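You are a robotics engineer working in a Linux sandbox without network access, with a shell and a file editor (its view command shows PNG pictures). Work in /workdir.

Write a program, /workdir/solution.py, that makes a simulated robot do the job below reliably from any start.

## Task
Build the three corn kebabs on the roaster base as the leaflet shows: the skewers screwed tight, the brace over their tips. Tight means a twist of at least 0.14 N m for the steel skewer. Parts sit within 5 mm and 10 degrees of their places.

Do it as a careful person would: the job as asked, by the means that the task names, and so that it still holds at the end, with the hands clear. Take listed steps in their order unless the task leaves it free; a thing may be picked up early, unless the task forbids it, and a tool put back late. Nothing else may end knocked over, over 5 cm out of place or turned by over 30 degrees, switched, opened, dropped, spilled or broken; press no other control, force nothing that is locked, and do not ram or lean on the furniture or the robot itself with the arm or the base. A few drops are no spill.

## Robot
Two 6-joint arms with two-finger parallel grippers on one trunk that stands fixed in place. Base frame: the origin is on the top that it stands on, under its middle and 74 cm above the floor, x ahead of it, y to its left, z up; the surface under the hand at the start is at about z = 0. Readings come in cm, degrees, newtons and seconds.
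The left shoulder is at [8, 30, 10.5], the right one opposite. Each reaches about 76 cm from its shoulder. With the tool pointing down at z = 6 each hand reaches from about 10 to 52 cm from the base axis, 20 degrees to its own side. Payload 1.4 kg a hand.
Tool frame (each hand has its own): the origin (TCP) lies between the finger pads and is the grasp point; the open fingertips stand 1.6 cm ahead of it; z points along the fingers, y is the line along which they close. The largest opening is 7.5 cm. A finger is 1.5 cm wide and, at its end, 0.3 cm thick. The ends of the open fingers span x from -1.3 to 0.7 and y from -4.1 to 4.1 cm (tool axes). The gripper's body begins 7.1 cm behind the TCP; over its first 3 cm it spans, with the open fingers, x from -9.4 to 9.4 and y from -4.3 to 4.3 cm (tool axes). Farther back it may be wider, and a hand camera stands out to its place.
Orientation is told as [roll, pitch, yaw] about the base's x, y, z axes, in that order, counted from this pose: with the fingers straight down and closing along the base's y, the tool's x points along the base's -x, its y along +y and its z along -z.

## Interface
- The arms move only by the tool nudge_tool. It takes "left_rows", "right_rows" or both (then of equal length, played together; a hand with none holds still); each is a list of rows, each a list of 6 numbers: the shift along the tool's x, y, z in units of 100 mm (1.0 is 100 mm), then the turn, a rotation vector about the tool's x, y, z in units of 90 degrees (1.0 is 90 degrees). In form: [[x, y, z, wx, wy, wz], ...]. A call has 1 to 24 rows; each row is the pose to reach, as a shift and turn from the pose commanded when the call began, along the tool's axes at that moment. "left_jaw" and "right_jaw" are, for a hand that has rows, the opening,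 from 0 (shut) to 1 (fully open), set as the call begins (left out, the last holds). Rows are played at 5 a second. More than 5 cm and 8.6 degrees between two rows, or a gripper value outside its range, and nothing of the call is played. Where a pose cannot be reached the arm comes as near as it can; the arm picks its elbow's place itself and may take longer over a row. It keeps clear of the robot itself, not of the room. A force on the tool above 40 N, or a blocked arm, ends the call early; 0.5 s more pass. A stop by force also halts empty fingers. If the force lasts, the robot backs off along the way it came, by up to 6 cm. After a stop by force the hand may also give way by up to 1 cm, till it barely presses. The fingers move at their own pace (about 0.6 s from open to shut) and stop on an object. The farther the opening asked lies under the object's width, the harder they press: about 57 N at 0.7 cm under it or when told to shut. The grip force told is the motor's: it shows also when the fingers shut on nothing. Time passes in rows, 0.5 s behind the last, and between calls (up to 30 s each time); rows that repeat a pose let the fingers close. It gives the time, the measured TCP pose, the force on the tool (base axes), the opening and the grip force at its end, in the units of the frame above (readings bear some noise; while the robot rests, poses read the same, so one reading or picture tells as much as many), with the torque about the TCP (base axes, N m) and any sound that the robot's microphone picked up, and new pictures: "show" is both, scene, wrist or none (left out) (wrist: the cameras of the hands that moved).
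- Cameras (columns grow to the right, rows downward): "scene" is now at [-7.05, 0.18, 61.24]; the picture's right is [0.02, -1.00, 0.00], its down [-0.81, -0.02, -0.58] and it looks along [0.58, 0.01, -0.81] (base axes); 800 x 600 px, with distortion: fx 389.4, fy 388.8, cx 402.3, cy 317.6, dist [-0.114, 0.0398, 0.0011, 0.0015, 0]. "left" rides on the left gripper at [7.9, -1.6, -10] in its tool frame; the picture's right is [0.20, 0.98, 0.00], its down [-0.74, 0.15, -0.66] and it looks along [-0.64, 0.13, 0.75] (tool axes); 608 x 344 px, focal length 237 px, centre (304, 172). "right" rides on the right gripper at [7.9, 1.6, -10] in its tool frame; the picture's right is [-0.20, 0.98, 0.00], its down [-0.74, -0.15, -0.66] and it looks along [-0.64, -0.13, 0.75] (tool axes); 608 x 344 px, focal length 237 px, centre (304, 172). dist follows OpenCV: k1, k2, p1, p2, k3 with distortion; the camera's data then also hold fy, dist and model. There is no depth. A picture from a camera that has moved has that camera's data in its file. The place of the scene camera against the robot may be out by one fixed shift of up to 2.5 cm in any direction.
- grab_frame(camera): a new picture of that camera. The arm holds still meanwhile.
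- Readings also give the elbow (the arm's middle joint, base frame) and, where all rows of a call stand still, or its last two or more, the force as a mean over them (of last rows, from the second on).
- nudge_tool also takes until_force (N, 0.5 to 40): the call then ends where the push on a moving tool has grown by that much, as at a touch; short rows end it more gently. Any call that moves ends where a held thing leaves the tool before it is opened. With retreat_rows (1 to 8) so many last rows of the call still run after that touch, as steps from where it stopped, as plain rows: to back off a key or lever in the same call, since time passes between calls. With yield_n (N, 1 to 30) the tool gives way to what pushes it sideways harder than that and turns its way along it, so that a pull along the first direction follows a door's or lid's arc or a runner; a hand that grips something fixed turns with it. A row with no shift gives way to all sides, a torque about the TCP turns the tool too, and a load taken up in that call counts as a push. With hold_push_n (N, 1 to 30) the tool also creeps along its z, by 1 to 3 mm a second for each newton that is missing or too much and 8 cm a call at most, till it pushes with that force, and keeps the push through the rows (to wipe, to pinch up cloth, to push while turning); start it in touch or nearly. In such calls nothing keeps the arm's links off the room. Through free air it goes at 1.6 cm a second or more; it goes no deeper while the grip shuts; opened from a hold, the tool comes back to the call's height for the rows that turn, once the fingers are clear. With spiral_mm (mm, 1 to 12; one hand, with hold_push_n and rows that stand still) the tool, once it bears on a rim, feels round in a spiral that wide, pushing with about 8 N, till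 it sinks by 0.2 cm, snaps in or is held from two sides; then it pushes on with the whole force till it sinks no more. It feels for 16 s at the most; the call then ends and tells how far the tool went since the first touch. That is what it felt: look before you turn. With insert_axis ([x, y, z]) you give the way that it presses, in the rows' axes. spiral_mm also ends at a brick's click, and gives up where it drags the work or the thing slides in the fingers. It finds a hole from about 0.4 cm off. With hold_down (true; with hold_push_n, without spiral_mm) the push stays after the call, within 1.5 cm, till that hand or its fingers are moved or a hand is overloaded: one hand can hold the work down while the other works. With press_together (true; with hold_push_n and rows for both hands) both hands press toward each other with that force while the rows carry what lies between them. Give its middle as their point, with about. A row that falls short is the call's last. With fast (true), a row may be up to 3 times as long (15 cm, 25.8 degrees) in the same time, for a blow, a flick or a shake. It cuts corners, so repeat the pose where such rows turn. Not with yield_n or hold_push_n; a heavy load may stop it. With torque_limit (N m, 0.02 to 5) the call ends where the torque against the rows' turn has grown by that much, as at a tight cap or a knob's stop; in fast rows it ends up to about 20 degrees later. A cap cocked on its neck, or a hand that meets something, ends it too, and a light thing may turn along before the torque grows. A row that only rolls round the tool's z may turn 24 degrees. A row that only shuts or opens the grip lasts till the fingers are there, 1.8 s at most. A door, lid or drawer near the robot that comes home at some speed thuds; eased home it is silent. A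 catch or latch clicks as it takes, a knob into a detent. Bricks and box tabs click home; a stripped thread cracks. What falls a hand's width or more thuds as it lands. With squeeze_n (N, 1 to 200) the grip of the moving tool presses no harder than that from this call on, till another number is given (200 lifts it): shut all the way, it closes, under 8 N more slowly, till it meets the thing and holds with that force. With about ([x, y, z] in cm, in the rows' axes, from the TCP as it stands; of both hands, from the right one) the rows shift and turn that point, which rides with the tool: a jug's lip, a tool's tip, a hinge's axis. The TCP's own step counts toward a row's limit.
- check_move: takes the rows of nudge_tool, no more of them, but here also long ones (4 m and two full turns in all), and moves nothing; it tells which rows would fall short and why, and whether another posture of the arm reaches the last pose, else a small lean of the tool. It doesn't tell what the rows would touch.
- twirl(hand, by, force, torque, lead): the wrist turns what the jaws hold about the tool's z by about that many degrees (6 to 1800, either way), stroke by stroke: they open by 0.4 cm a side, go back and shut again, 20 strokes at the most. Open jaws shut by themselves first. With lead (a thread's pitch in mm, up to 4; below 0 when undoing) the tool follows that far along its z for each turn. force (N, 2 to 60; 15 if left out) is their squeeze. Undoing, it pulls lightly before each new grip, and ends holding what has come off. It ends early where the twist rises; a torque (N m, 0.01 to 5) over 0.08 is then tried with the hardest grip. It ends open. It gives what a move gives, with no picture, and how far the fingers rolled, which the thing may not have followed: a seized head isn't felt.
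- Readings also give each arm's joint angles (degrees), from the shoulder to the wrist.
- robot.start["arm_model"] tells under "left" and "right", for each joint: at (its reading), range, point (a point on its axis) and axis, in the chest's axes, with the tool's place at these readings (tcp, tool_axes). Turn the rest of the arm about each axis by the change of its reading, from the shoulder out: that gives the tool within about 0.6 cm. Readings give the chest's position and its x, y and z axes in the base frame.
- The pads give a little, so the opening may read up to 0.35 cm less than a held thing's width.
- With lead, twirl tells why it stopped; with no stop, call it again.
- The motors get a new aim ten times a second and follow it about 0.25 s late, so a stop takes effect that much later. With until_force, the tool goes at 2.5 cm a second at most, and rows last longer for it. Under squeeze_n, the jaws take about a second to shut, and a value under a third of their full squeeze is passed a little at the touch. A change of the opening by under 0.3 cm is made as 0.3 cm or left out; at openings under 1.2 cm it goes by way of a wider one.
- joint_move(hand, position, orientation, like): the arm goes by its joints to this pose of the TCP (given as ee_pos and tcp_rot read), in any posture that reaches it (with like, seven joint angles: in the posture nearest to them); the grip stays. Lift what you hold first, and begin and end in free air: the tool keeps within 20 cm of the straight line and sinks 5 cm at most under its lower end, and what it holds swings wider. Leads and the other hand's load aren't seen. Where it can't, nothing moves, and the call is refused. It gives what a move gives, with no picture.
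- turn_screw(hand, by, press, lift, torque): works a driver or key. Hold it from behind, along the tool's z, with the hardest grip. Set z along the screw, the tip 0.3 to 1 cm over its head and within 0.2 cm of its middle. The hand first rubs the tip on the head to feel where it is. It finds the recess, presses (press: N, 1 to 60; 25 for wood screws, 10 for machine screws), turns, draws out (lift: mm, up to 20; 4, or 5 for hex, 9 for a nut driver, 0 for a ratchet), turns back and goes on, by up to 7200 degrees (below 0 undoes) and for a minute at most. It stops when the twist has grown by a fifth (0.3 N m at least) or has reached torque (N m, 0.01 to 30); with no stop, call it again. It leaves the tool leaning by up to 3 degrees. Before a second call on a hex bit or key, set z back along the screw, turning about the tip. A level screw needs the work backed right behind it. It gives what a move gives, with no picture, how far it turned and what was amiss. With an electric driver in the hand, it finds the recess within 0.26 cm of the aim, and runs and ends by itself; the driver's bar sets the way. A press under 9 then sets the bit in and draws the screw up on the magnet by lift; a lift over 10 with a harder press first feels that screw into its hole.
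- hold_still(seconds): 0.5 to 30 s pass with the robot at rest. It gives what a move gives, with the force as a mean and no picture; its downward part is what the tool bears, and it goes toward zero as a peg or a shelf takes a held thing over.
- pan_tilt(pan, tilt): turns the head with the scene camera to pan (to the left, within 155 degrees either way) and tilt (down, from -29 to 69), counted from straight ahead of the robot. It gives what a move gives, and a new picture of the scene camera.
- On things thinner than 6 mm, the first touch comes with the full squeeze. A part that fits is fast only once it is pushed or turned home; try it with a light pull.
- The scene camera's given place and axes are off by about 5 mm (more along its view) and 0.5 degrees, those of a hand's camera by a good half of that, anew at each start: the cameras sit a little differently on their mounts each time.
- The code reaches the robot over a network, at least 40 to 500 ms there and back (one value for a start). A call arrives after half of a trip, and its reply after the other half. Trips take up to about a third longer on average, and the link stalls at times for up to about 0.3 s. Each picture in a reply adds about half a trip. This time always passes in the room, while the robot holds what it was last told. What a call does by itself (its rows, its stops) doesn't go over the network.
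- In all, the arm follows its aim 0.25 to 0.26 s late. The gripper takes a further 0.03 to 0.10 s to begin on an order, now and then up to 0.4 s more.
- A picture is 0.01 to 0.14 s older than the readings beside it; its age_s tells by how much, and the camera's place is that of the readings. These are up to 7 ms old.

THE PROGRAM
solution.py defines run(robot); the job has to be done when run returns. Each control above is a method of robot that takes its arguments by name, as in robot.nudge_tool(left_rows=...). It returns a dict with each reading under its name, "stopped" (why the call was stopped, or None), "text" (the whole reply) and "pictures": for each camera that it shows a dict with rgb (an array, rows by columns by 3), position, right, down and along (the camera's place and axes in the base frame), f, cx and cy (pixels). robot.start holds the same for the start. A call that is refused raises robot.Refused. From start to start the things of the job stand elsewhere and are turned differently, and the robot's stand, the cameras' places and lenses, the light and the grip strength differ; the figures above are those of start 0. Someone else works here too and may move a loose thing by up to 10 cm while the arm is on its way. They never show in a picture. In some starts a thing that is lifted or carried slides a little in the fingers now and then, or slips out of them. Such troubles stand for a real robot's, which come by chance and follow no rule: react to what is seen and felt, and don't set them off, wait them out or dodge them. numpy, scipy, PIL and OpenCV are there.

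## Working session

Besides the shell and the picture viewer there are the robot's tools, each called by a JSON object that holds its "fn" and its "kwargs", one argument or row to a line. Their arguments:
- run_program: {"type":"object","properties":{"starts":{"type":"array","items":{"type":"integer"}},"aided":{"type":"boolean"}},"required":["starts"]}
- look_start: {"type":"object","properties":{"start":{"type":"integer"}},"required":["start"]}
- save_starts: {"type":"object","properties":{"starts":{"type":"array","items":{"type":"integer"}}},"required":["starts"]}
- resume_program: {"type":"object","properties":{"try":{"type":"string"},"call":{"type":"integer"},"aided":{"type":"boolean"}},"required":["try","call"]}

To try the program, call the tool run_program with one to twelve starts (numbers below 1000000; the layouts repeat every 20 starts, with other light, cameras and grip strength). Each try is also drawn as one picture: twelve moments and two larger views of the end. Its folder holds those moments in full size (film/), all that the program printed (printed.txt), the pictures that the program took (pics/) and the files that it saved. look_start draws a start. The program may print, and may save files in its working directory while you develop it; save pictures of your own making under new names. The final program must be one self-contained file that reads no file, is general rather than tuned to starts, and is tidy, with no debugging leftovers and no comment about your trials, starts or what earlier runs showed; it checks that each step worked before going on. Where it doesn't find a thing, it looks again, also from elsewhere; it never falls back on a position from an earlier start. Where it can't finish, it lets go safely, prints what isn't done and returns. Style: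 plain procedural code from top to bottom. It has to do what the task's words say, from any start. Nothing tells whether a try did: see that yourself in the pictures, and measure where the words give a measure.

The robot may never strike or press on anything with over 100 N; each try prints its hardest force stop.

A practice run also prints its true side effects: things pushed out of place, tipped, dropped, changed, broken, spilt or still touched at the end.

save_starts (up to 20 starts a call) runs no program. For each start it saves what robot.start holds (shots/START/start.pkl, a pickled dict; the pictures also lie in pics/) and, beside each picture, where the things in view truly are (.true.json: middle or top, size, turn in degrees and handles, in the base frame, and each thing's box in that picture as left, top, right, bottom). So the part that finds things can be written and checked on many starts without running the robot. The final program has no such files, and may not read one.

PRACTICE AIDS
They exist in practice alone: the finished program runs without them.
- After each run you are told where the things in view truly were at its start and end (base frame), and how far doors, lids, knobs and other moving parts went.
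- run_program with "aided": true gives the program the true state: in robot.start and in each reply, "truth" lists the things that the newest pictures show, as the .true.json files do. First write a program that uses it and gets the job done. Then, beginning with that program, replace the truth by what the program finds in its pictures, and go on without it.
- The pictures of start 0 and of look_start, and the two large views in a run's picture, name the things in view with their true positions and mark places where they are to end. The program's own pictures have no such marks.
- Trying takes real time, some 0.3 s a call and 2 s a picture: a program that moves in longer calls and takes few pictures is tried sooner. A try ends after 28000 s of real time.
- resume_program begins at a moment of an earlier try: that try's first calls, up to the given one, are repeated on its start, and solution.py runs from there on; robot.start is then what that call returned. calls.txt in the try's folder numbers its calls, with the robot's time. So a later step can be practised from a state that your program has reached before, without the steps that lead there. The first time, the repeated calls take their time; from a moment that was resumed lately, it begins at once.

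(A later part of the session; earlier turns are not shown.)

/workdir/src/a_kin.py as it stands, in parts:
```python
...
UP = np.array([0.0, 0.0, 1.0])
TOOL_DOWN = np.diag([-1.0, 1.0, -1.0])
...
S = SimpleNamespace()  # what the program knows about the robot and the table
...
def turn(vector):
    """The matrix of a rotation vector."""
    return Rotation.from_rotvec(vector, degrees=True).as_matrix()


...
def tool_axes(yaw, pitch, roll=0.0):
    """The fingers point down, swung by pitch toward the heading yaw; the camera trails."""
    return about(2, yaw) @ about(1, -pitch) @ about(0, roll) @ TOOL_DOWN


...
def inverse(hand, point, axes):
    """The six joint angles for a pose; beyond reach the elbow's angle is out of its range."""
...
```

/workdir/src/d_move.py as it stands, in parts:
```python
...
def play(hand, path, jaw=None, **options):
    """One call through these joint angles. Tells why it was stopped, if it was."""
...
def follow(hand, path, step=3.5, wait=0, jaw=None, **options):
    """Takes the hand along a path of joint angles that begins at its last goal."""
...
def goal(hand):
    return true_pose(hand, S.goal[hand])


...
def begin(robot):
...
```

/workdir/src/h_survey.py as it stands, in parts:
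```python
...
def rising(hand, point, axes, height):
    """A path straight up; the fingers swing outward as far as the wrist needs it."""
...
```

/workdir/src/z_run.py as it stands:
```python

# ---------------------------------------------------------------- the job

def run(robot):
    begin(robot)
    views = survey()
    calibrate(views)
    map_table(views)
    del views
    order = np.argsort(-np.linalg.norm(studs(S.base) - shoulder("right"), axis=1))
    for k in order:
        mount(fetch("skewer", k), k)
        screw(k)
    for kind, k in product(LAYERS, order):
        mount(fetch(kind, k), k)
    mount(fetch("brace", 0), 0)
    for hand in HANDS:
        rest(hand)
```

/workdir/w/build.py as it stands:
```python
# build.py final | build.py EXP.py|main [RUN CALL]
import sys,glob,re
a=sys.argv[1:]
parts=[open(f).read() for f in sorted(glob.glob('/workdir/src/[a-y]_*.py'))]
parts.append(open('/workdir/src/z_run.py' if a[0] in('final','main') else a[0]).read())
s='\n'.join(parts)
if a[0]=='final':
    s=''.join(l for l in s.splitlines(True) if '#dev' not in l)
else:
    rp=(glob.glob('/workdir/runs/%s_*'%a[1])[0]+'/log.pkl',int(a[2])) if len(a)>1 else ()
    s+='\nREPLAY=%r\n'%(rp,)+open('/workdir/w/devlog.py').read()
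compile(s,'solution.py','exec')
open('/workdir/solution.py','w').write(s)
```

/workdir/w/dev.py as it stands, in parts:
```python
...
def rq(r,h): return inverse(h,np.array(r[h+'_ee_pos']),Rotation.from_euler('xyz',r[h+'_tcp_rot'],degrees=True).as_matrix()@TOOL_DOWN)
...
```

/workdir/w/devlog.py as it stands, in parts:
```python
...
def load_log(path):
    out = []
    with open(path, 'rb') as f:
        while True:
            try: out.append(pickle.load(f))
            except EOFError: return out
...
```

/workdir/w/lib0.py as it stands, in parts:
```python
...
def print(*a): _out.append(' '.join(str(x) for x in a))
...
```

```bash
cd /workdir; grep -v "^  #" runs/013_start0/out.txt | cut -c1-220 | head -70; echo; grep -v "^  #" runs/013_start2/out.txt | cut -c1-220 | head -20; echo;  grep -v "^  #" runs/013_start1/out.txt | cut -c1-220 | head -90
```

```text
calibrated 535 spots [0.17 0.35] slack [0.09 0.03 0.02 0.03 0.03 0.03]
take skewer right [ 38.1  -18.41   1.22   0.27  -0.18   0.  ] n 70
    sight skewer [ 0.04 -0.02 -0.   -0.09  0.4   0.  ] share 0.855 like 1.709
    width 0.43
    held skewer n 79 [ 0.   -0.03 -0.03  0.32 -0.91  0.  ] share 0.754 at [ 38.16 -18.49   1.19   0.49  -0.69  -0.  ]
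    held skewer n 81 [ 0.07 -0.03  0.04  1.71 -0.24  0.  ] share 0.524 at [ 37.8  -18.55   3.54   3.25  -0.59   0.24]
mount skewer 0 [37.48 -0.4   2.27] low 1.29 n 81
    held skewer n 84 [-0.04 -0.04 -0.04 -1.25 -0.28  0.  ] share 0.412 at [37.07 -1.39  3.05 -0.14  0.95 19.21]
    base [-0.02  0.1   0.03  0.    0.   -0.01] share 0.612 off [-0.4  -1.09  0.74]
    held skewer n 91 [ 0.    0.02  0.01  0.41 -0.12  0.  ] share 0.274 at [37.54 -0.55  2.77  0.3   0.51 18.96]
    base [-0.13  0.11 -0.01  0.    0.   -0.19] share 0.528 off [ 0.19 -0.25  0.5 ]
    held skewer n 98 [0.04 0.03 0.05 1.08 0.53 0.  ] share 0.222 at [37.57 -0.51  2.82  0.57  0.89 18.41]
    base [-0.14  0.13 -0.01  0.    0.   -0.15] share 0.513 off [ 0.22 -0.23  0.56]
    held skewer n 105 [ 0.   -0.   -0.    0.21 -0.3   0.  ] share 0.365 at [37.59 -0.46  2.81 -0.37 -0.22 17.92]
    base [-0.17  0.11 -0.02  0.    0.   -0.11] share 0.506 off [ 0.28 -0.16  0.56]
    held skewer n 113 [ 0.02 -0.    0.02  0.67  0.05  0.  ] share 0.21 at [38.51  0.24  2.85 -1.57 -1.35 17.32]
    sunk -0.6 [1.1 0.  7.3]
    held skewer n 115 [ 0.02 -0.01  0.01  1.21 -0.95  0.  ] share 0.312 at [36.8  -0.44  2.45  3.62 -0.52 17.86]
    base [-0.    0.12  0.01  0.    0.    0.07] share 0.585 off [-0.69 -0.17  0.18]
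    held skewer n 122 [0.01 0.01 0.02 0.03 0.3  0.  ] share 0.347 at [37.38 -0.17  2.88 -0.13  0.29 18.13]
    base [ 0.02  0.07  0.02  0.    0.   -0.09] share 0.544 off [-0.13  0.16  0.59]
    held skewer n 128 [ 0.    0.    0.   -0.11  0.01  0.  ] share 0.328 at [37.52 -0.3   2.76 -0.16 -0.08 18.14]
    base [ 0.02 -0.12 -0.02  0.    0.    0.09] share 0.524 off [0.01 0.2  0.51]
    held skewer n 131 [ 0.04 -0.02  0.03  0.72  0.29  0.  ] share 0.284 at [37.58 -0.46  2.74  0.58  0.33 18.09]
    base [ 0.09 -0.01  0.02  0.    0.    0.01] share 0.532 off [ 0.01 -0.05  0.44]
    held skewer n 134 [ 0.02  0.01  0.02  1.01 -0.48  0.  ] share 0.235 at [38.14 -0.19  2.38  0.66 -0.89 18.34]
    sunk -0.085 [1.3 1.9 2.9]
    held skewer n 136 [-0.01 -0.01 -0.02 -0.45  0.35  0.  ] share 0.27 at [37.66 -0.95  3.2   1.39  0.66 18.06]
    base [ 0.07 -0.09  0.01  0.    0.    0.  ] share 0.647 off [ 0.1  -0.47  0.91]
    held skewer n 141 [ 0.02 -0.    0.02  0.4   0.18  0.  ] share 0.256 at [37.57 -0.49  2.74  0.33  0.06 17.91]
    base [ 0.11 -0.03  0.03  0.    0.    0.09] share 0.563 off [-0.02 -0.08  0.44]
    held skewer n 144 [-0.01 -0.   -0.01 -0.23 -0.01  0.  ] share 0.249 at [37.88 -0.2   2.37 -0.77 -0.31 18.39]
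    sunk -0.074 [-0.1  0.9  2.2]
    held skewer n 146 [-0.    0.01  0.01 -0.07 -0.09  0.  ] share 0.292 at [37.68 -0.53  3.5  -0.25  0.27 18.33]
    base [ 0.1  -0.04  0.03  0.    0.   -0.07] share 0.595 off [ 0.1  -0.09  1.2 ]
    held skewer n 150 [-0.02 -0.01 -0.03 -0.01 -0.52  0.  ] share 0.221 at [37.59 -0.47  2.79 -0.16 -0.5  18.4 ]
    base [ 0.08 -0.02  0.01  0.    0.    0.07] share 0.528 off [ 0.03 -0.06  0.51]
    held skewer n 153 [ 0.   -0.01 -0.01  0.56 -0.06  0.  ] share 0.339 at [37.84  0.12  2.26 -0.35 -1.5  18.42]
    sunk 0.025 [0.7 0.8 2.6]
    held skewer n 155 [ 0.   -0.    0.    0.05 -0.33  0.  ] share 0.292 at [37.4  -0.51  3.15  0.85 -0.74 18.3 ]
    base [0.08 0.   0.01 0.   0.   0.01] share 0.656 off [-0.16 -0.11  0.87]
    held skewer n 160 [-0.   -0.01 -0.01 -0.31  0.28  0.  ] share 0.37 at [37.58 -0.4   2.65 -0.32  0.44 18.38]
    base [ 0.05  0.06  0.05  0.    0.   -0.09] share 0.694 off [ 0.05 -0.05  0.33]
    held skewer n 163 [-0.02 -0.   -0.02 -0.51 -0.71  0.  ] share 0.28 at [37.65 -0.18  2.1  -1.65 -0.84 18.37]
    sunk 0.221 [1.4 0.6 2.3]
    held skewer n 165 [0.03 0.03 0.05 0.68 0.29 0.  ] share 0.238 at [37.16 -0.77  3.    0.17  0.56 18.27]
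    base [ 0.01  0.03  0.02  0.    0.   -0.01] share 0.665 off [-0.33 -0.4   0.71]
    held skewer n 172 [-0.01  0.02 -0.01  0.26 -0.41  0.  ] share 0.274 at [37.55 -0.36  2.75  0.17 -0.44 18.23]
    base [0.16 0.01 0.05 0.   0.   0.16] share 0.594 off [-0.1   0.01  0.43]
    held skewer n 175 [0.01 0.03 0.01 0.9  0.45 0.  ] share 0.237 at [37.43 -0.36  2.09  0.64 -0.41 18.24]
    sunk 0.232 [0.  0.8 1.8]
    held skewer n 177 [-0.    0.   -0.    0.23 -0.78  0.  ] share 0.315 at [37.13 -0.72  3.22  1.45 -0.5  18.27]
    base [ 0.08  0.01  0.04  0.    0.   -0.02] share 0.723 off [-0.44 -0.33  0.9 ]
    held skewer n 184 [-0.01 -0.   -0.02  0.14  0.16  0.  ] share 0.311 at [37.66 -0.41  2.69 -0.14  0.29 18.39]
    base [0.05 0.04 0.02 0.   0.   0.05] share 0.676 off [ 0.12 -0.05  0.4 ]
    held skewer n 189 [-0.   -0.02 -0.02  0.19  0.21  0.  ] share 0.354 at [37.5  -0.36  2.71  0.21  0.19 18.41]
    base [ 0.03  0.05  0.03  0.    0.   -0.06] share 0.64 off [-0.01 -0.01  0.4 ]
    held skewer n 192 [0.03 0.03 0.04 1.19 0.65 0.  ] share 0.447 at [37.67 -0.39  2.06  0.98  0.42 18.31]
    sunk 0.245 [0.7 0.9 1.1]
Traceback (most recent call last):
  File "solution.py", line 1638, in run
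    try: _run(Tape(robot, *REPLAY))
         ~~~~^^^^^^^^^^^^^^^^^^^^^^
  File "solution.py", line 1573, in run
    mount(fetch("skewer", k), k)
    ~~~~~^^^^^^^^^^^^^^^^^^^^^^^
  File "solution.py", line 1467, in mount
    raise Trouble(f"the {part.kind} does not go on")
<run_path>.Trouble: the skewer does not go on


calibrated 606 spots [0.17 0.35] slack [0.09 0.02 0.03 0.03 0.03 0.02]
take skewer right [ 43.99 -13.76   1.28   0.25  -0.02   0.  ] n 70
    sight skewer [-0.04  0.11 -0.   -0.17 -0.03  0.  ] share 0.884 like 1.768
    width 0.44
    held skewer n 81 [-0.01 -0.07 -0.03 -0.24 -0.09  0.  ] share 0.639 at [ 43.91 -13.64   1.24  -0.16  -0.13  -0.  ]
    held skewer n 83 [ 0.01 -0.03 -0.01 -0.2   0.17  0.  ] share 0.759 at [ 43.68 -13.79   3.66   0.29   0.27   0.1 ]
mount skewer 0 [44.43  4.33  2.27] low 1.287 n 83
    held skewer n 85 [-0.02 -0.03 -0.05 -1.17 -0.24  0.  ] share 0.516 at [44.2   3.94  3.15 -0.39  0.1  19.62]
    base [-0.09  0.03 -0.02  0.    0.    0.02] share 0.291 off [-0.14 -0.42  0.9 ]
Traceback (most recent call last):
  File "solution.py", line 1638, in run
    try: _run(Tape(robot, *REPLAY))
         ~~~~^^^^^^^^^^^^^^^^^^^^^^
  File "solution.py", line 1573, in run
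    mount(fetch("skewer", k), k)
    ~~~~~^^^^^^^^^^^^^^^^^^^^^^^
  File "solution.py", line 1458, in mount
    top, axes = line_up(hand, site, plan.axes, 0.45)
                ~~~~~~~^^^^^^^^^^^^^^^^^^^^^^^^^^^^^
  File "solution.py", line 1420, in line_up

calibrated 690 spots [0.18 0.4 ] slack [0.1  0.03 0.03 0.04 0.04 0.03]
take skewer right [43.89 -8.8   1.25  0.61 -0.01  0.  ] n 70
    sight skewer [-0.02  0.05 -0.   -0.03 -0.23  0.  ] share 0.728 like 1.456
    width 0.41
    held skewer n 79 [ 0.01 -0.    0.01  0.77 -0.73  0.  ] share 0.708 at [43.9  -8.78  1.25  1.35 -0.97  0.  ]
    held skewer n 81 [ 0.03 -0.02  0.    0.64  0.42  0.  ] share 0.626 at [43.35 -9.04  3.58  3.15  0.03  0.12]
mount skewer 0 [41.25  7.29  2.33] low 1.353 n 81
    held skewer n 83 [ 0.   -0.01 -0.   -0.68  0.63  0.  ] share 0.567 at [41.11  6.88  3.37 -0.06  0.98 19.5 ]
    base [-0.    0.07  0.02  0.    0.   -0.  ] share 0.64 off [-0.14 -0.49  1.02]
    held skewer n 90 [ 0.   -0.    0.   -0.1  -0.05  0.  ] share 0.624 at [41.14  7.25  2.64  0.23  0.2  19.56]
    base [0.1  0.   0.04 0.   0.   0.01] share 0.667 off [-0.2  -0.05  0.27]
    held skewer n 97 [ 0.    0.    0.    0.   -0.09  0.  ] share 0.588 at [41.39  7.27  2.9  -0.15  0.06 19.51]
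    base [0.11 0.02 0.03 0.   0.   0.  ] share 0.652 off [ 0.03 -0.04  0.54]
    held skewer n 99 [-0.07 -0.03 -0.06 -1.31 -1.3   0.  ] share 0.635 at [41.41  7.34  1.55 -1.4  -1.56 19.46]
    sunk 0.82 [1.5 1.4 0.3]
    low [41.38  7.39  1.52 -1.4  -1.7  19.52] [1.4 1.  2.2]
    sight skewer [ 0.33 -0.02  0.    0.34 -0.52  0.  ] share 0.649 like 1.298
spin right [96.61 -3.39] n 103
    stroke 0.43 None [ 0.01 -0.16  0.03] [-2.1 -2.3  1. ]
      TRUE [([41.3, 7.2, 8.2], -169.0)]
    stroke 0.41 None [ 0.   -0.01  0.07] [-2.  -4.8  0.3]
      TRUE [([41.3, 7.2, 8.2], 95.0)]
    stroke 0.41 None [ 0.01 -0.14  0.  ] [-1.8 -1.9 -4.3]
      TRUE [([41.3, 7.2, 8.2], -4.0)]
    stroke 0.43 None [-0.05 -0.16  0.07] [-1.8 -2.3 -0.1]
      TRUE [([41.3, 7.2, 8.2], -103.0)]
    stroke 0.41 None [-0.04 -0.11  0.04] [-3.3 -5.  -0.4]
      TRUE [([41.3, 7.2, 8.1], 160.0)]
    stroke 0.41 None [ 0.02 -0.16  0.04] [-2.  -3.5  0.3]
      TRUE [([41.3, 7.2, 8.1], 63.0)]
    stroke 0.41 None [ 0.01 -0.14  0.05] [-0.7 -2.7 -0.2]
      TRUE [([41.3, 7.2, 8.1], -37.0)]
    stroke 0.41 None [-0.16 -0.02  0.01] [-1.3 -1.1 -0.5]
      TRUE [([41.3, 7.2, 8.0], -134.0)]
    stroke 0.41 None [ 0.05 -0.16  0.05] [-3.5 -4.  -4.9]
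      TRUE [([41.3, 7.2, 8.0], 130.0)]
    stroke 0.41 None [-0.09 -0.1   0.04] [-1.  -1.9 -0.2]
      TRUE [([41.3, 7.2, 8.0], 34.0)]
    stroke 0.41 None [-0.07 -0.02  0.03] [-0.5 -1.5  0.9]
      TRUE [([41.3, 7.2, 8.0], -45.0)]
    stroke 0.41 None [-0.06 -0.05  0.07] [-2.1 -1.3  0.2]
      TRUE [([41.3, 7.2, 8.0], -47.0)]
tighten right [-53.39 -78.39] n 209
    stroke 2.52 None [-0.09  0.12  0.29] [4.2 2.  0.5]
      TRUE [([41.3, 7.2, 8.0], -68.0)]
    stroke 2.49 stopped in row 3 (right hand): the torque grew by the amount asked; the commanded pose is now the measured one [ 0.18 -0.12 -0.18] [-4.  -3.   0.8]
      TRUE [([41.3, 7.2, 8.0], -68.0)]
take skewer right [ 44.27 -16.57   1.28   0.23   0.19   0.  ] n 234
    sight skewer [-0.01 -0.11 -0.   -0.15  0.04  0.  ] share 0.878 like 1.757
    width 0.43
    held skewer n 244 [ 0.03 -0.01  0.02  0.37  0.01  0.  ] share 0.715 at [ 44.3  -16.7    1.3    0.44   0.24   0.  ]
    held skewer n 246 [ 0.02 -0.01  0.    0.08  0.14  0.  ] share 0.806 at [ 43.9  -16.82   3.71   1.57   0.68   0.05]
mount skewer 1 [33.5  11.88  2.33] low 1.353 n 246
    held skewer n 249 [-0.02 -0.02 -0.01 -0.49 -0.56  0.  ] share 0.687 at [33.41 11.18  3.42 -0.25  0.42 29.86]
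    base [-0.08  0.03  0.02  0.    0.   -0.27] share 0.722 off [-0.03 -0.74  1.07]
    held skewer n 256 [ 0.   -0.01  0.   -0.3   0.1   0.  ] share 0.562 at [33.33 11.69  2.78 -0.04  0.44 29.7 ]
    base [ 0.04 -0.07  0.03  0.    0.   -0.38] share 0.717 off [-0.23 -0.14  0.42]
    held skewer n 263 [ 0.   -0.01  0.   -0.09 -0.15  0.  ] share 0.585 at [33.6  11.81  2.58  0.02 -0.2  29.94]
    base [ 0.05 -0.12  0.05  0.    0.   -0.38] share 0.659 off [0.02 0.02 0.2 ]
    held skewer n 265 [0.02 0.02 0.02 0.26 0.36 0.  ] share 0.604 at [33.68 11.73  1.73  0.15  0.27 29.85]
    sunk 0.654 [0.9 2.2 0.9]
    low [33.69 11.75  1.72  0.02  0.12 29.85] [0.7 2.5 2.4]
    sight skewer [0.29 0.2  0.   0.19 0.06 0.  ] share 0.597 like 1.195
spin right [111.71   1.71] n 269
    stroke 0.43 None [-0.14  0.16  0.05] [1.1 0.7 1.7]
      TRUE [([33.6, 11.9, 8.2], -165.0)]
    stroke 0.41 None [-0.23 -0.01  0.06] [3.7 5.  3.6]
      TRUE [([33.6, 11.9, 8.2], 86.0)]
    stroke 0.41 None [-0.13 -0.15  0.02] [-1.2 -4.9 -0.1]
      TRUE [([33.6, 11.9, 8.2], -19.0)]
    stroke 0.41 None [ 0.02 -0.18  0.  ] [-2.5 -3.4  0.6]
      TRUE [([33.6, 11.9, 8.1], -127.0)]
    stroke 0.43 None [-0.03 -0.02  0.07] [-2.  -5.3 -0.5]
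      TRUE [([33.6, 11.9, 8.1], 126.0)]
    stroke 0.43 None [ 0.07 -0.04  0.07] [-2.  -4.8  0.3]
      TRUE [([33.6, 11.9, 8.1], 19.0)]
    stroke 0.41 None [-0.09 -0.03  0.03] [-1.7 -2.4 -1. ]
      TRUE [([33.6, 11.9, 8.1], -90.0)]
    stroke 0.41 None [ 0.01 -0.11  0.09] [-2.7 -4.9 -0.3]
      TRUE [([33.6, 11.9, 8.0], 164.0)]
    stroke 0.41 None [-0.02 -0.07  0.05] [-2.  -3.4 -0.3]
      TRUE [([33.6, 11.9, 8.0], 54.0)]
    stroke 0.41 None [0.01 0.03 0.06] [-0.9 -2.9 -0.2]
      TRUE [([33.6, 11.9, 8.0], -36.0)]
    stroke 0.41 None [-0.02 -0.04  0.11] [-0.1 -2.8 -0.3]
      TRUE [([33.6, 11.9, 8.0], -36.0)]
tighten right [176.71 151.71] n 362
Traceback (most recent call last):
  File "solution.py", line 1638, in run
    try: _run(Tape(robot, *REPLAY))
```

```bash
cd /workdir && cat > w/lag.py <<'EOF'
exec(open('w/dev.py').read())
def told(r,h): return np.array(r[h+'_ee_pos']),Rotation.from_euler('xyz',r[h+'_tcp_rot'],degrees=True).as_matrix()@TOOL_DOWN
def track(run,h,zero=True):
    L=load_log(run+'/log.pkl');p,A=told(L[0][2],h)
    if zero: A=TOOL_DOWN.copy()
    out=[]
    for n,(name,kw,r) in enumerate(L[1:],1):
        if name=='joint_move' and kw['hand']==h:
            p=np.array(kw['position']);A=Rotation.from_euler('xyz',kw['orientation'],degrees=True).as_matrix()@TOOL_DOWN
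        if h+'_rows' in kw:
            qs=[inverse(h,p,A)]+[inverse(h,p+A@np.array(w[:3])*10,A@turn(np.array(w[3:])*90)) for w in kw[h+'_rows']]
            w=np.array(kw[h+'_rows'][-1]);p,A=p+A@w[:3]*10,A@turn(w[3:]*90)
            if r['stopped']: p,A=told(r,h);continue
            out.append((n,np.array(qs),rq(r,h),np.delete(np.array(r[h+'_joint angles']),2),r))
    return out
if __name__=='__main__':
    T=track(sys.argv[1],sys.argv[2])
    for i,(n,qs,q,qj,r) in enumerate(T):
        if int(sys.argv[3])<=n<=int(sys.argv[4]): print(n,len(qs)-1,'dcmd',qs[-1]-qs[0],'dq',q-T[i-1][2],'lag',qs[-1]-q)
EOF
python3 w/lag.py runs/013_start0 right 40 135
```

```text
40 5 dcmd [ -0.71   3.3  -12.69 -12.53   4.09   9.78] dq [ -0.82   3.96 -13.47 -11.39   3.71  10.07] lag [-0.62 -1.63  1.71 -1.8   0.78  0.23]
43 11 dcmd [ 12.95  -8.03  14.    11.94 -13.6  -76.71] dq [ 12.38  -8.05  14.21  10.84 -12.84 -76.22] lag [-0.06 -1.62  1.5  -0.7   0.01 -0.26]
45 12 dcmd [ 8.08  0.55 15.33  3.28  9.14 66.62] dq [ 7.93  0.16 15.5   3.34  9.11 66.16] lag [ 0.09 -1.23  1.33 -0.76  0.04  0.21]
47 5 dcmd [ 15.22   2.17 -15.72  -1.61  -0.33  -0.22] dq [ 15.07   2.04 -15.18  -1.35  -0.08   0.12] lag [ 0.23 -1.1   0.8  -1.01 -0.21 -0.13]
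49 5 dcmd [ -0.     4.89 -13.51 -11.65  -0.09   0.13] dq [ -0.02   5.81 -14.81 -11.     0.01   0.22] lag [ 0.26 -2.01  2.1  -1.66 -0.31 -0.22]
51 6 dcmd [ 20.17   4.58  -4.79  -1.79 -21.29 -40.91] dq [ 19.75   3.46  -3.78  -2.27 -20.55 -40.5 ] lag [ 0.69 -0.9   1.09 -1.19 -1.04 -0.63]
53 17 dcmd [-10.09 -14.99  21.28  13.29  36.06 120.37] dq [ -9.85 -14.55  21.02  13.04  35.41 120.03] lag [ 0.45 -1.34  1.35 -0.93 -0.4  -0.29]
55 8 dcmd [ 11.94  18.01 -22.43 -25.93  -2.08 -59.99] dq [ 12.1   17.4  -21.99 -25.55  -1.72 -60.31] lag [ 0.28 -0.73  0.91 -1.32 -0.76  0.03]
57 7 dcmd [ 12.18 -17.03   3.58  18.78 -25.14 -40.4 ] dq [ 11.3  -16.19   2.68  18.2  -24.37 -39.53] lag [ 1.16 -1.57  1.81 -0.74 -1.53 -0.84]
59 5 dcmd [ 11.68  16.08  -2.05 -14.92  -3.14  -3.72] dq [ 12.1   15.2   -1.65 -14.22  -3.43  -4.28] lag [ 0.74 -0.68  1.41 -1.44 -1.24 -0.28]
61 10 dcmd [ 0.73 -3.98  5.07 12.18 24.   53.97] dq [ 0.57 -3.76  4.95 11.78 23.79 53.96] lag [ 0.91 -0.9   1.53 -1.04 -1.03 -0.28]
63 15 dcmd [-19.26  -7.27  13.97   8.89  -8.79 -81.79] dq [-18.54  -7.18  14.49   8.66  -9.02 -81.2 ] lag [ 0.18 -0.99  1.01 -0.81 -0.81 -0.87]
66 13 dcmd [26.17 -2.36 14.07  0.83 -1.55 58.47] dq [25.37 -2.87 13.79  1.16 -1.44 58.59] lag [ 0.99 -0.48  1.29 -1.14 -0.92 -0.99]
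68 12 dcmd [-63.63 -12.26 -10.8   -9.92   2.16  -5.97] dq [-62.42 -11.34 -10.38 -10.09   1.17  -6.93] lag [-0.22 -1.4   0.87 -0.96  0.07 -0.04]
71 8 dcmd [ 27.69   4.36  14.38 -18.35   7.02  19.88] dq [ 26.8    3.58  13.88 -17.68   7.77  20.11] lag [ 0.68 -0.62  1.37 -1.64 -0.67 -0.26]
72 5 dcmd [  1.98  -0.07  -2.93  -6.16  -6.56 -17.29] dq [  2.19   0.09  -2.16  -6.41  -6.44 -17.28] lag [ 0.47 -0.78  0.59 -1.38 -0.8  -0.27]
74 6 dcmd [-0.12  5.97  2.57 -8.58  0.06  0.1 ] dq [ 0.09  5.48  2.37 -8.85 -0.05 -0.19] lag [ 0.26 -0.29  0.8  -1.11 -0.69  0.03]
75 3 dcmd [-0.01  1.07  0.27 -1.34  0.    0.01] dq [ 0.05  1.    0.28 -1.28 -0.03 -0.05] lag [ 0.19 -0.22  0.78 -1.17 -0.66  0.09]
76 1 dcmd [-0.13  0.51 -0.01 -0.17  0.11  0.12] dq [-0.13  0.58  0.02 -0.1   0.09  0.04] lag [ 0.19 -0.29  0.75 -1.24 -0.64  0.16]
78 8 dcmd [0. 0. 0. 0. 0. 0.] dq [-0.04  0.17  0.09 -0.26  0.02  0.04] lag [ 0.24 -0.47  0.66 -0.98 -0.66  0.12]
80 5 dcmd [ 0.04 -0.49 -5.92  6.58 -0.03 -0.04] dq [ 0.14  0.05 -5.68  6.73  0.08  0.08] lag [ 0.14 -1.01  0.42 -1.13 -0.76  0.01]
82 5 dcmd [  5.86   1.01  -6.5   -0.04   6.32 -19.39] dq [  5.52   0.69  -6.21   0.01   5.9  -19.05] lag [ 0.47 -0.69  0.14 -1.18 -0.34 -0.34]
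83 6 dcmd [ 19.36  16.57 -11.3   -1.53 -10.65  15.74] dq [ 18.99  16.38 -11.57  -0.55 -10.16  15.09] lag [ 0.84 -0.5   0.41 -2.17 -0.83  0.32]
85 3 dcmd [-0.25  1.7  -0.87  0.31  0.31 -0.82] dq [-0.03  1.04 -0.74  0.11  0.08 -0.07] lag [ 0.63  0.17  0.28 -1.97 -0.6  -0.43]
86 1 dcmd [ 0.26  0.62 -0.56 -0.99  0.49 -0.5 ] dq [ 0.17  0.69 -0.78 -0.49 -0.15 -0.58] lag [ 0.71  0.09  0.5  -2.47  0.04 -0.36]
87 1 dcmd [ 0.09 -0.08  0.22 -0.21  0.63  0.05] dq [-0.01  0.02 -0.03 -0.    0.16  0.1 ] lag [ 0.81 -0.    0.74 -2.68  0.52 -0.4 ]
88 1 dcmd [ 0.1  -0.1   0.24  0.    0.08 -0.05] dq [ 0.07 -0.   -0.02  0.02 -0.09  0.02] lag [ 0.83 -0.1   1.01 -2.7   0.68 -0.47]
89 1 dcmd [ 0.02 -0.1   0.27  0.   -0.   -0.07] dq [ 0.01 -0.02  0.04 -0.03 -0.01 -0.01] lag [ 0.85 -0.19  1.23 -2.67  0.69 -0.53]
90 1 dcmd [ 0.01 -0.08  0.22  0.    0.   -0.06] dq [ 0.04  0.06 -0.08  0.02 -0.02 -0.04] lag [ 0.82 -0.33  1.53 -2.69  0.71 -0.56]
92 1 dcmd [ 0.39 -0.46  0.4   0.68 -1.85 -0.38] dq [ 0.41 -0.39  0.58 -0.44 -0.92 -0.18] lag [ 0.79 -0.4   1.36 -1.58 -0.22 -0.76]
93 1 dcmd [-0.06 -0.22  0.53 -0.59  0.87 -0.2 ] dq [ 0.03  0.03 -0.   -0.03  0.03 -0.11] lag [ 0.7  -0.65  1.89 -2.14  0.61 -0.84]
94 1 dcmd [-0.09 -0.25  0.53 -0.56  0.34 -0.09] dq [-0.01 -0.49  0.78 -0.7   0.09  0.02] lag [ 0.63 -0.42  1.64 -2.    0.86 -0.95]
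95 1 dcmd [-0.08  0.23 -0.25  0.13  0.   -0.12] dq [-0.01 -0.02 -0.    0.02  0.01  0.01] lag [ 0.56 -0.17  1.39 -1.89  0.85 -1.08]
96 1 dcmd [-0.07  0.25 -0.25  0.12  0.   -0.13] dq [-0.02  0.02 -0.    0.01 -0.09 -0.33] lag [ 0.51  0.06  1.14 -1.78  0.95 -0.87]
97 1 dcmd [-0.05  0.23 -0.24  0.11  0.    0.21] dq [ 0.01  0.02 -0.02  0.01 -0.01 -0.01] lag [ 0.45  0.27  0.92 -1.67  0.95 -0.66]
99 3 dcmd [ 0.41 -1.93  2.11 -1.27 -2.03  0.37] dq [ 0.27 -1.05  1.55 -1.27 -0.62 -0.12] lag [ 0.59 -0.6   1.47 -1.68 -0.46 -0.17]
100 1 dcmd [ 0.06 -0.19  0.64 -0.69  0.64 -0.28] dq [ 0.06 -0.18  0.32 -0.34  0.01  0.04] lag [ 0.6  -0.62  1.8  -2.02  0.17 -0.49]
101 1 dcmd [ 0.01 -0.01  0.33 -0.35  0.57 -0.33] dq [ 0.01 -0.22  0.37 -0.34  0.04 -0.08] lag [ 0.6  -0.41  1.76 -2.02  0.7  -0.73]
102 1 dcmd [ 0.    0.2  -0.04 -0.    0.   -0.24] dq [ 0.01 -0.01  0.04 -0.03 -0.01 -0.01] lag [ 0.59 -0.19  1.68 -2.    0.71 -0.96]
103 1 dcmd [-0.01  0.22 -0.08  0.02  0.   -0.24] dq [ 0.06 -0.08  0.18 -0.26 -0.26 -0.56] lag [ 0.52  0.11  1.42 -1.71  0.96 -0.64]
104 1 dcmd [-0.07  0.29 -0.26  0.29  0.    0.32] dq [-0.12 -0.01  0.06 -0.07  0.22  0.19] lag [ 0.57  0.41  1.1  -1.36  0.75 -0.51]
106 1 dcmd [ 0.35  0.05 -0.04  0.1  -1.95  0.24] dq [ 0.38 -0.06  0.06 -0.06 -0.89  0.02] lag [ 0.54  0.52  1.   -1.2  -0.31 -0.29]
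107 1 dcmd [ 0.02  0.41 -0.42  0.52  0.78 -0.42] dq [ 0.08  0.14 -0.2   0.15  0.06 -0.07] lag [ 0.48  0.78  0.77 -0.83  0.4  -0.64]
108 1 dcmd [-0.06  0.26 -0.23  0.37  0.42 -0.35] dq [-0.01  0.26 -0.39  0.35  0.01 -0.34] lag [ 0.42  0.77  0.94 -0.81  0.82 -0.65]
109 1 dcmd [-0.05 -0.    0.16  0.02  0.   -0.  ] dq [-0.02 -0.   -0.02  0.02  0.01  0.02] lag [ 0.39  0.77  1.12 -0.81  0.81 -0.67]
110 1 dcmd [-0.03  0.    0.18 -0.    0.   -0.02] dq [ 0.03  0.01  0.03 -0.03 -0.07 -0.12] lag [ 0.32  0.77  1.28 -0.78  0.88 -0.58]
111 1 dcmd [-0.07 -0.01  0.15  0.03  0.    0.09] dq [-0.04 -0.   -0.02  0.02  0.02  0.04] lag [ 0.3   0.76  1.45 -0.77  0.86 -0.52]
112 5 dcmd [-0.01  0.24  2.17 -3.09  0.    0.03] dq [-0.21 -0.42  1.47 -3.46  0.    0.02] lag [ 0.5   1.41  2.15 -0.4   0.86 -0.52]
114 5 dcmd [ 0.03 -0.33 -4.03  4.36 -0.02 -0.03] dq [-0.    1.21 -2.29  5.2   1.66 -0.33] lag [ 0.53 -0.12  0.4  -1.24 -0.82 -0.22]
116 3 dcmd [ 1.27 -0.42  2.45 -2.67 -3.59 -0.09] dq [ 1.25 -0.37  1.49 -2.4  -3.02 -0.35] lag [ 0.56 -0.17  1.37 -1.52 -1.39  0.04]
117 1 dcmd [ 0.22 -0.96  0.59 -0.53 -0.3   0.6 ] dq [ 0.23 -0.65  0.95 -0.8  -0.34  0.34] lag [ 0.55 -0.48  1.01 -1.25 -1.35  0.3 ]
118 1 dcmd [-0.01 -0.32 -0.36  0.28  0.04  0.26] dq [ 0.01  0.05 -0.11  0.14  0.06  0.24] lag [ 0.53 -0.85  0.77 -1.11 -1.37  0.32]
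119 1 dcmd [-0.02 -0.37 -0.24  0.14 -0.02  0.02] dq [ 0.   -0.16  0.02  0.14 -0.1  -0.  ] lag [ 0.5  -1.06  0.5  -1.12 -1.28  0.34]
120 1 dcmd [-0.03 -0.21 -0.27 -0.01  0.09  0.02] dq [-0.23 -0.34 -0.17  0.3   0.1   0.03] lag [ 0.7  -0.94  0.41 -1.42 -1.3   0.33]
121 1 dcmd [ 0.19  0.14 -0.11 -0.3  -0.01 -0.  ] dq [ 0.44 -0.09 -0.09 -0.23 -0.09  0.07] lag [ 0.44 -0.71  0.38 -1.5  -1.21  0.26]
123 1 dcmd [-0.26 -0.42  1.04 -0.47  0.44  0.35] dq [-0.22 -0.19  0.47 -0.31  0.27  0.27] lag [ 0.4  -0.94  0.96 -1.65 -1.04  0.34]
124 1 dcmd [-0.29 -0.02  0.12 -0.23  0.25  0.01] dq [-0.18 -0.08  0.18 -0.13  0.34  0.07] lag [ 0.29 -0.88  0.9  -1.75 -1.13  0.27]
125 1 dcmd [-0.11  0.07 -0.05 -0.1  -0.09 -0.07] dq [-0.12  0.01  0.05 -0.08  0.06  0.1 ] lag [ 0.3  -0.82  0.79 -1.78 -1.29  0.1 ]
126 1 dcmd [ 0.01  0.05 -0.11 -0.03 -0.16 -0.17] dq [ 0.09 -0.08  0.41 -0.49 -0.17 -0.41] lag [ 0.22 -0.69  0.28 -1.32 -1.27  0.35]
127 1 dcmd [-0.08  0.12 -0.51  0.46  0.01  0.24] dq [-0.08  0.07 -0.43  0.33  0.05  0.24] lag [ 0.23 -0.64  0.2  -1.18 -1.31  0.34]
129 1 dcmd [-0.25 -0.2   0.33 -0.09  0.21  0.17] dq [-0.22 -0.03 -0.1   0.03 -0.04  0.11] lag [ 0.21 -0.82  0.63 -1.3  -1.05  0.41]
130 1 dcmd [-0.02 -0.11  0.35  0.02  0.22  0.07] dq [ 0.1  -0.02  0.25 -0.03  0.01 -0.01] lag [ 0.09 -0.91  0.73 -1.25 -0.85  0.48]
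132 1 dcmd [-0.25  0.32 -0.4   0.05  0.13  0.21] dq [-0.16 -0.   -0.02  0.02  0.03  0.05] lag [ 0.   -0.59  0.35 -1.21 -0.75  0.64]
133 5 dcmd [-0.02  0.29  2.8  -2.6   0.01  0.01] dq [-0.09 -0.15  1.57 -2.67  0.1   0.45] lag [ 0.07 -0.15  1.58 -1.14 -0.85  0.2 ]
135 5 dcmd [ 0.03 -0.38 -3.97  4.36 -0.02 -0.03] dq [-0.26  0.02 -2.63  4.31  0.01  0.  ] lag [ 0.36 -0.55  0.23 -1.09 -0.88  0.17]
```

```bash
cd /workdir && cat > w/e11.py <<'EOF'
def run(robot):
    begin(robot); h='right'
    follow(h, rising(h, *goal(h), 20), step=2.5)
    p,A=np.array([36,-4,19.]),tool_axes(40,30)
    S.reply=robot.joint_move(hand=h,position=p.tolist(),orientation=Rotation.from_matrix(A@TOOL_DOWN.T).as_euler('xyz',degrees=True).tolist())
    q=inverse(h,p,A);S.command[h]=S.goal[h]=q
    for i in range(8): play(h,[q])
    for j in range(6):
        for d in [.3,.6,.9,1.2,1.5,1.8,1.5,1.2,.9,.6,.3,0,-.3,-.6,0]:
            play(h,[q+d*np.eye(6)[j]])
    for step in (.25,.5):
        for z in list(np.arange(0,2.1,step))+list(np.arange(2,-.1,-step)): play(h,[inverse(h,p-z*UP,A)])
    for rows in (2,5,10,20):
        for a,b in ((0,2),(2,4),(4,2),(2,0)):
            play(h,[inverse(h,p-z*UP,A) for z in np.linspace(a,b,rows+1)[1:]])
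EOF
python3 w/build.py w/e11.py
```

```text
(no output)
```

{"fn": "run_program", "kwargs": {
  "starts": [0,5,9],
  "aided": true
}}

```text
start 0: the program ran to its end; ended at 187 s after 144 calls; force stops 0; side effects: none; picture: runs/014_start0/film.png
truly, at the start (base frame, cm): roaster base middle [32.3, -0.3, 1.2], turned -91.0 degrees; corn wheel middle [17.2, 22.6, 1.1], turned -91.0 degrees; corn wheel middle [23.6, 39.6, 1.8], turned 86.0 degrees; corn wheel middle [33.3, 38.7, 2.0], turned 150.0 degrees; zucchini round middle [24.8, -19.4, 2.1], turned -102.0 degrees; zucchini round middle [44.3, -19.9, 1.5], turned 102.0 degrees; zucchini round middle [44.0, -29.1, 1.7], turned -16.0 degrees; sausage round middle [38.4, -13.2, 1.7], turned -8.0 degrees; sausage round middle [30.4, -26.6, 2.2], turned -87.0 degrees; sausage round middle [12.9, -19.8, 1.0], turned -147.0 degrees; corn wheel middle [15.4, 30.6, 1.1], turned -167.0 degrees; corn wheel middle [30.7, 25.7, 2.3], turned -90.0 degrees; corn wheel middle [21.6, 14.8, 2.3], turned -99.0 degrees; skewer brace middle [45.9, 28.9, 3.2], turned -77.0 degrees; steel skewer middle [38.1, -18.4, 8.0], turned -87.0 degrees; steel skewer middle [38.4, -26.2, 8.0], turned -87.0 degrees
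truly, at the end (base frame, cm): roaster base middle [32.3, -0.3, 1.2], turned -91.0 degrees; corn wheel middle [17.2, 22.6, 1.1], turned -91.0 degrees; corn wheel middle [23.6, 39.6, 1.8], turned 86.0 degrees; corn wheel middle [33.3, 38.7, 2.0], turned 150.0 degrees; zucchini round middle [24.8, -19.4, 2.1], turned -102.0 degrees; zucchini round middle [44.3, -19.9, 1.5], turned 102.0 degrees; zucchini round middle [44.0, -29.1, 1.7], turned -16.0 degrees; sausage round middle [38.4, -13.2, 1.7], turned -8.0 degrees; sausage round middle [30.4, -26.6, 2.2], turned -87.0 degrees; sausage round middle [12.9, -19.8, 1.0], turned -147.0 degrees; corn wheel middle [15.4, 30.6, 1.1], turned -167.0 degrees; corn wheel middle [30.7, 25.7, 2.3], turned -90.0 degrees; corn wheel middle [21.6, 14.8, 2.3], turned -99.0 degrees; skewer brace middle [45.9, 28.9, 3.2], turned -77.0 degrees; steel skewer middle [38.1, -18.4, 8.0], turned -87.0 degrees; steel skewer middle [38.4, -26.2, 8.0], turned -87.0 degrees

start 5: the program ran to its end; ended at 171 s after 144 calls; force stops 0; side effects: none; picture: runs/014_start5/film.png
truly, at the start (base frame, cm): roaster base middle [40.0, -0.5, 1.2], turned -98.0 degrees; corn wheel middle [23.2, 36.4, 2.0], turned 20.0 degrees; corn wheel middle [34.8, 42.5, 1.1], turned -62.0 degrees; corn wheel middle [19.3, 19.7, 1.1], turned 117.0 degrees; zucchini round middle [30.9, -25.2, 2.1], turned -96.0 degrees; zucchini round middle [18.2, -23.7, 0.9], turned 158.0 degrees; zucchini round middle [50.0, -20.3, 1.6], turned 86.0 degrees; sausage round middle [36.0, -26.5, 2.2], turned -90.0 degrees; sausage round middle [49.6, -36.3, 1.7], turned -117.0 degrees; corn wheel middle [23.4, 29.6, 2.1], turned -10.0 degrees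; corn wheel middle [35.1, 27.4, 2.3], turned -88.0 degrees; corn wheel middle [42.9, 21.9, 2.3], turned 120.0 degrees; skewer brace middle [47.0, 40.0, 3.2], turned -14.0 degrees; steel skewer middle [44.0, -18.7, 8.0], turned -90.0 degrees; steel skewer middle [44.0, -26.5, 8.0], turned -90.0 degrees; steel skewer middle [44.0, -34.3, 8.0], turned -90.0 degrees
truly, at the end (base frame, cm): roaster base middle [40.0, -0.5, 1.2], turned -98.0 degrees; corn wheel middle [23.2, 36.4, 2.0], turned 20.0 degrees; corn wheel middle [34.8, 42.5, 1.1], turned -62.0 degrees; corn wheel middle [19.3, 19.7, 1.1], turned 117.0 degrees; zucchini round middle [30.9, -25.2, 2.1], turned -96.0 degrees; zucchini round middle [18.2, -23.7, 0.9], turned 158.0 degrees; zucchini round middle [50.0, -20.3, 1.6], turned 86.0 degrees; sausage round middle [22.6, -41.2, 1.0], turned -131.0 degrees; sausage round middle [36.0, -26.5, 2.2], turned -90.0 degrees; sausage round middle [49.6, -36.3, 1.7], turned -117.0 degrees; corn wheel middle [23.4, 29.6, 2.1], turned -10.0 degrees; corn wheel middle [35.1, 27.4, 2.3], turned -88.0 degrees; corn wheel middle [42.9, 21.9, 2.3], turned 120.0 degrees; skewer brace middle [47.0, 40.0, 3.2], turned -14.0 degrees; steel skewer middle [44.0, -18.7, 8.0], turned -90.0 degrees; steel skewer middle [44.0, -26.5, 8.0], turned -90.0 degrees

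start 9: the program ran to its end; ended at 167 s after 144 calls; force stops 0; side effects: none; picture: runs/014_start9/film.png
truly, at the start (base frame, cm): roaster base middle [36.6, 5.6, 1.2], turned -89.0 degrees; corn wheel middle [18.5, 23.6, 1.1], turned 103.0 degrees; corn wheel middle [45.2, 40.7, 2.3], turned 115.0 degrees; corn wheel middle [33.7, 46.2, 1.1], turned 12.0 degrees; zucchini round middle [33.8, -28.4, 2.1], turned 132.0 degrees; zucchini round middle [52.7, -30.0, 0.9], turned 15.0 degrees; zucchini round middle [23.9, -22.6, 2.1], turned 104.0 degrees; sausage round middle [35.4, -9.8, 2.2], turned -22.0 degrees; sausage round middle [34.3, -21.2, 2.2], turned -89.0 degrees; sausage round middle [26.0, -37.7, 1.0], turned 34.0 degrees; corn wheel middle [18.8, 32.2, 1.1], turned -143.0 degrees; corn wheel middle [34.4, 30.0, 2.3], turned -90.0 degrees; skewer brace middle [44.6, 30.0, 3.2], turned -90.0 degrees; steel skewer middle [42.2, -13.2, 8.0], turned -89.0 degrees; steel skewer middle [42.3, -21.0, 8.0], turned -89.0 degrees; steel skewer middle [42.5, -28.9, 8.0], turned -89.0 degrees
truly, at the end (base frame, cm): roaster base middle [36.6, 5.6, 1.2], turned -89.0 degrees; corn wheel middle [18.5, 23.6, 1.1], turned 103.0 degrees; corn wheel middle [45.2, 40.7, 2.3], turned 115.0 degrees; corn wheel middle [33.7, 46.2, 1.1], turned 12.0 degrees; zucchini round middle [33.8, -28.4, 2.1], turned 132.0 degrees; zucchini round middle [52.7, -30.0, 0.9], turned 15.0 degrees; zucchini round middle [23.9, -22.6, 2.1], turned 104.0 degrees; sausage round middle [35.4, -9.8, 2.2], turned -22.0 degrees; sausage round middle [34.3, -21.2, 2.2], turned -89.0 degrees; sausage round middle [26.0, -37.7, 1.0], turned 34.0 degrees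; corn wheel middle [18.8, 32.2, 1.1], turned -143.0 degrees; corn wheel middle [34.4, 30.0, 2.3], turned -90.0 degrees; skewer brace middle [44.6, 30.0, 3.2], turned -90.0 degrees; steel skewer middle [42.2, -13.2, 8.0], turned -89.0 degrees; steel skewer middle [42.3, -21.0, 8.0], turned -89.0 degrees; steel skewer middle [42.5, -28.9, 8.0], turned -89.0 degrees
```

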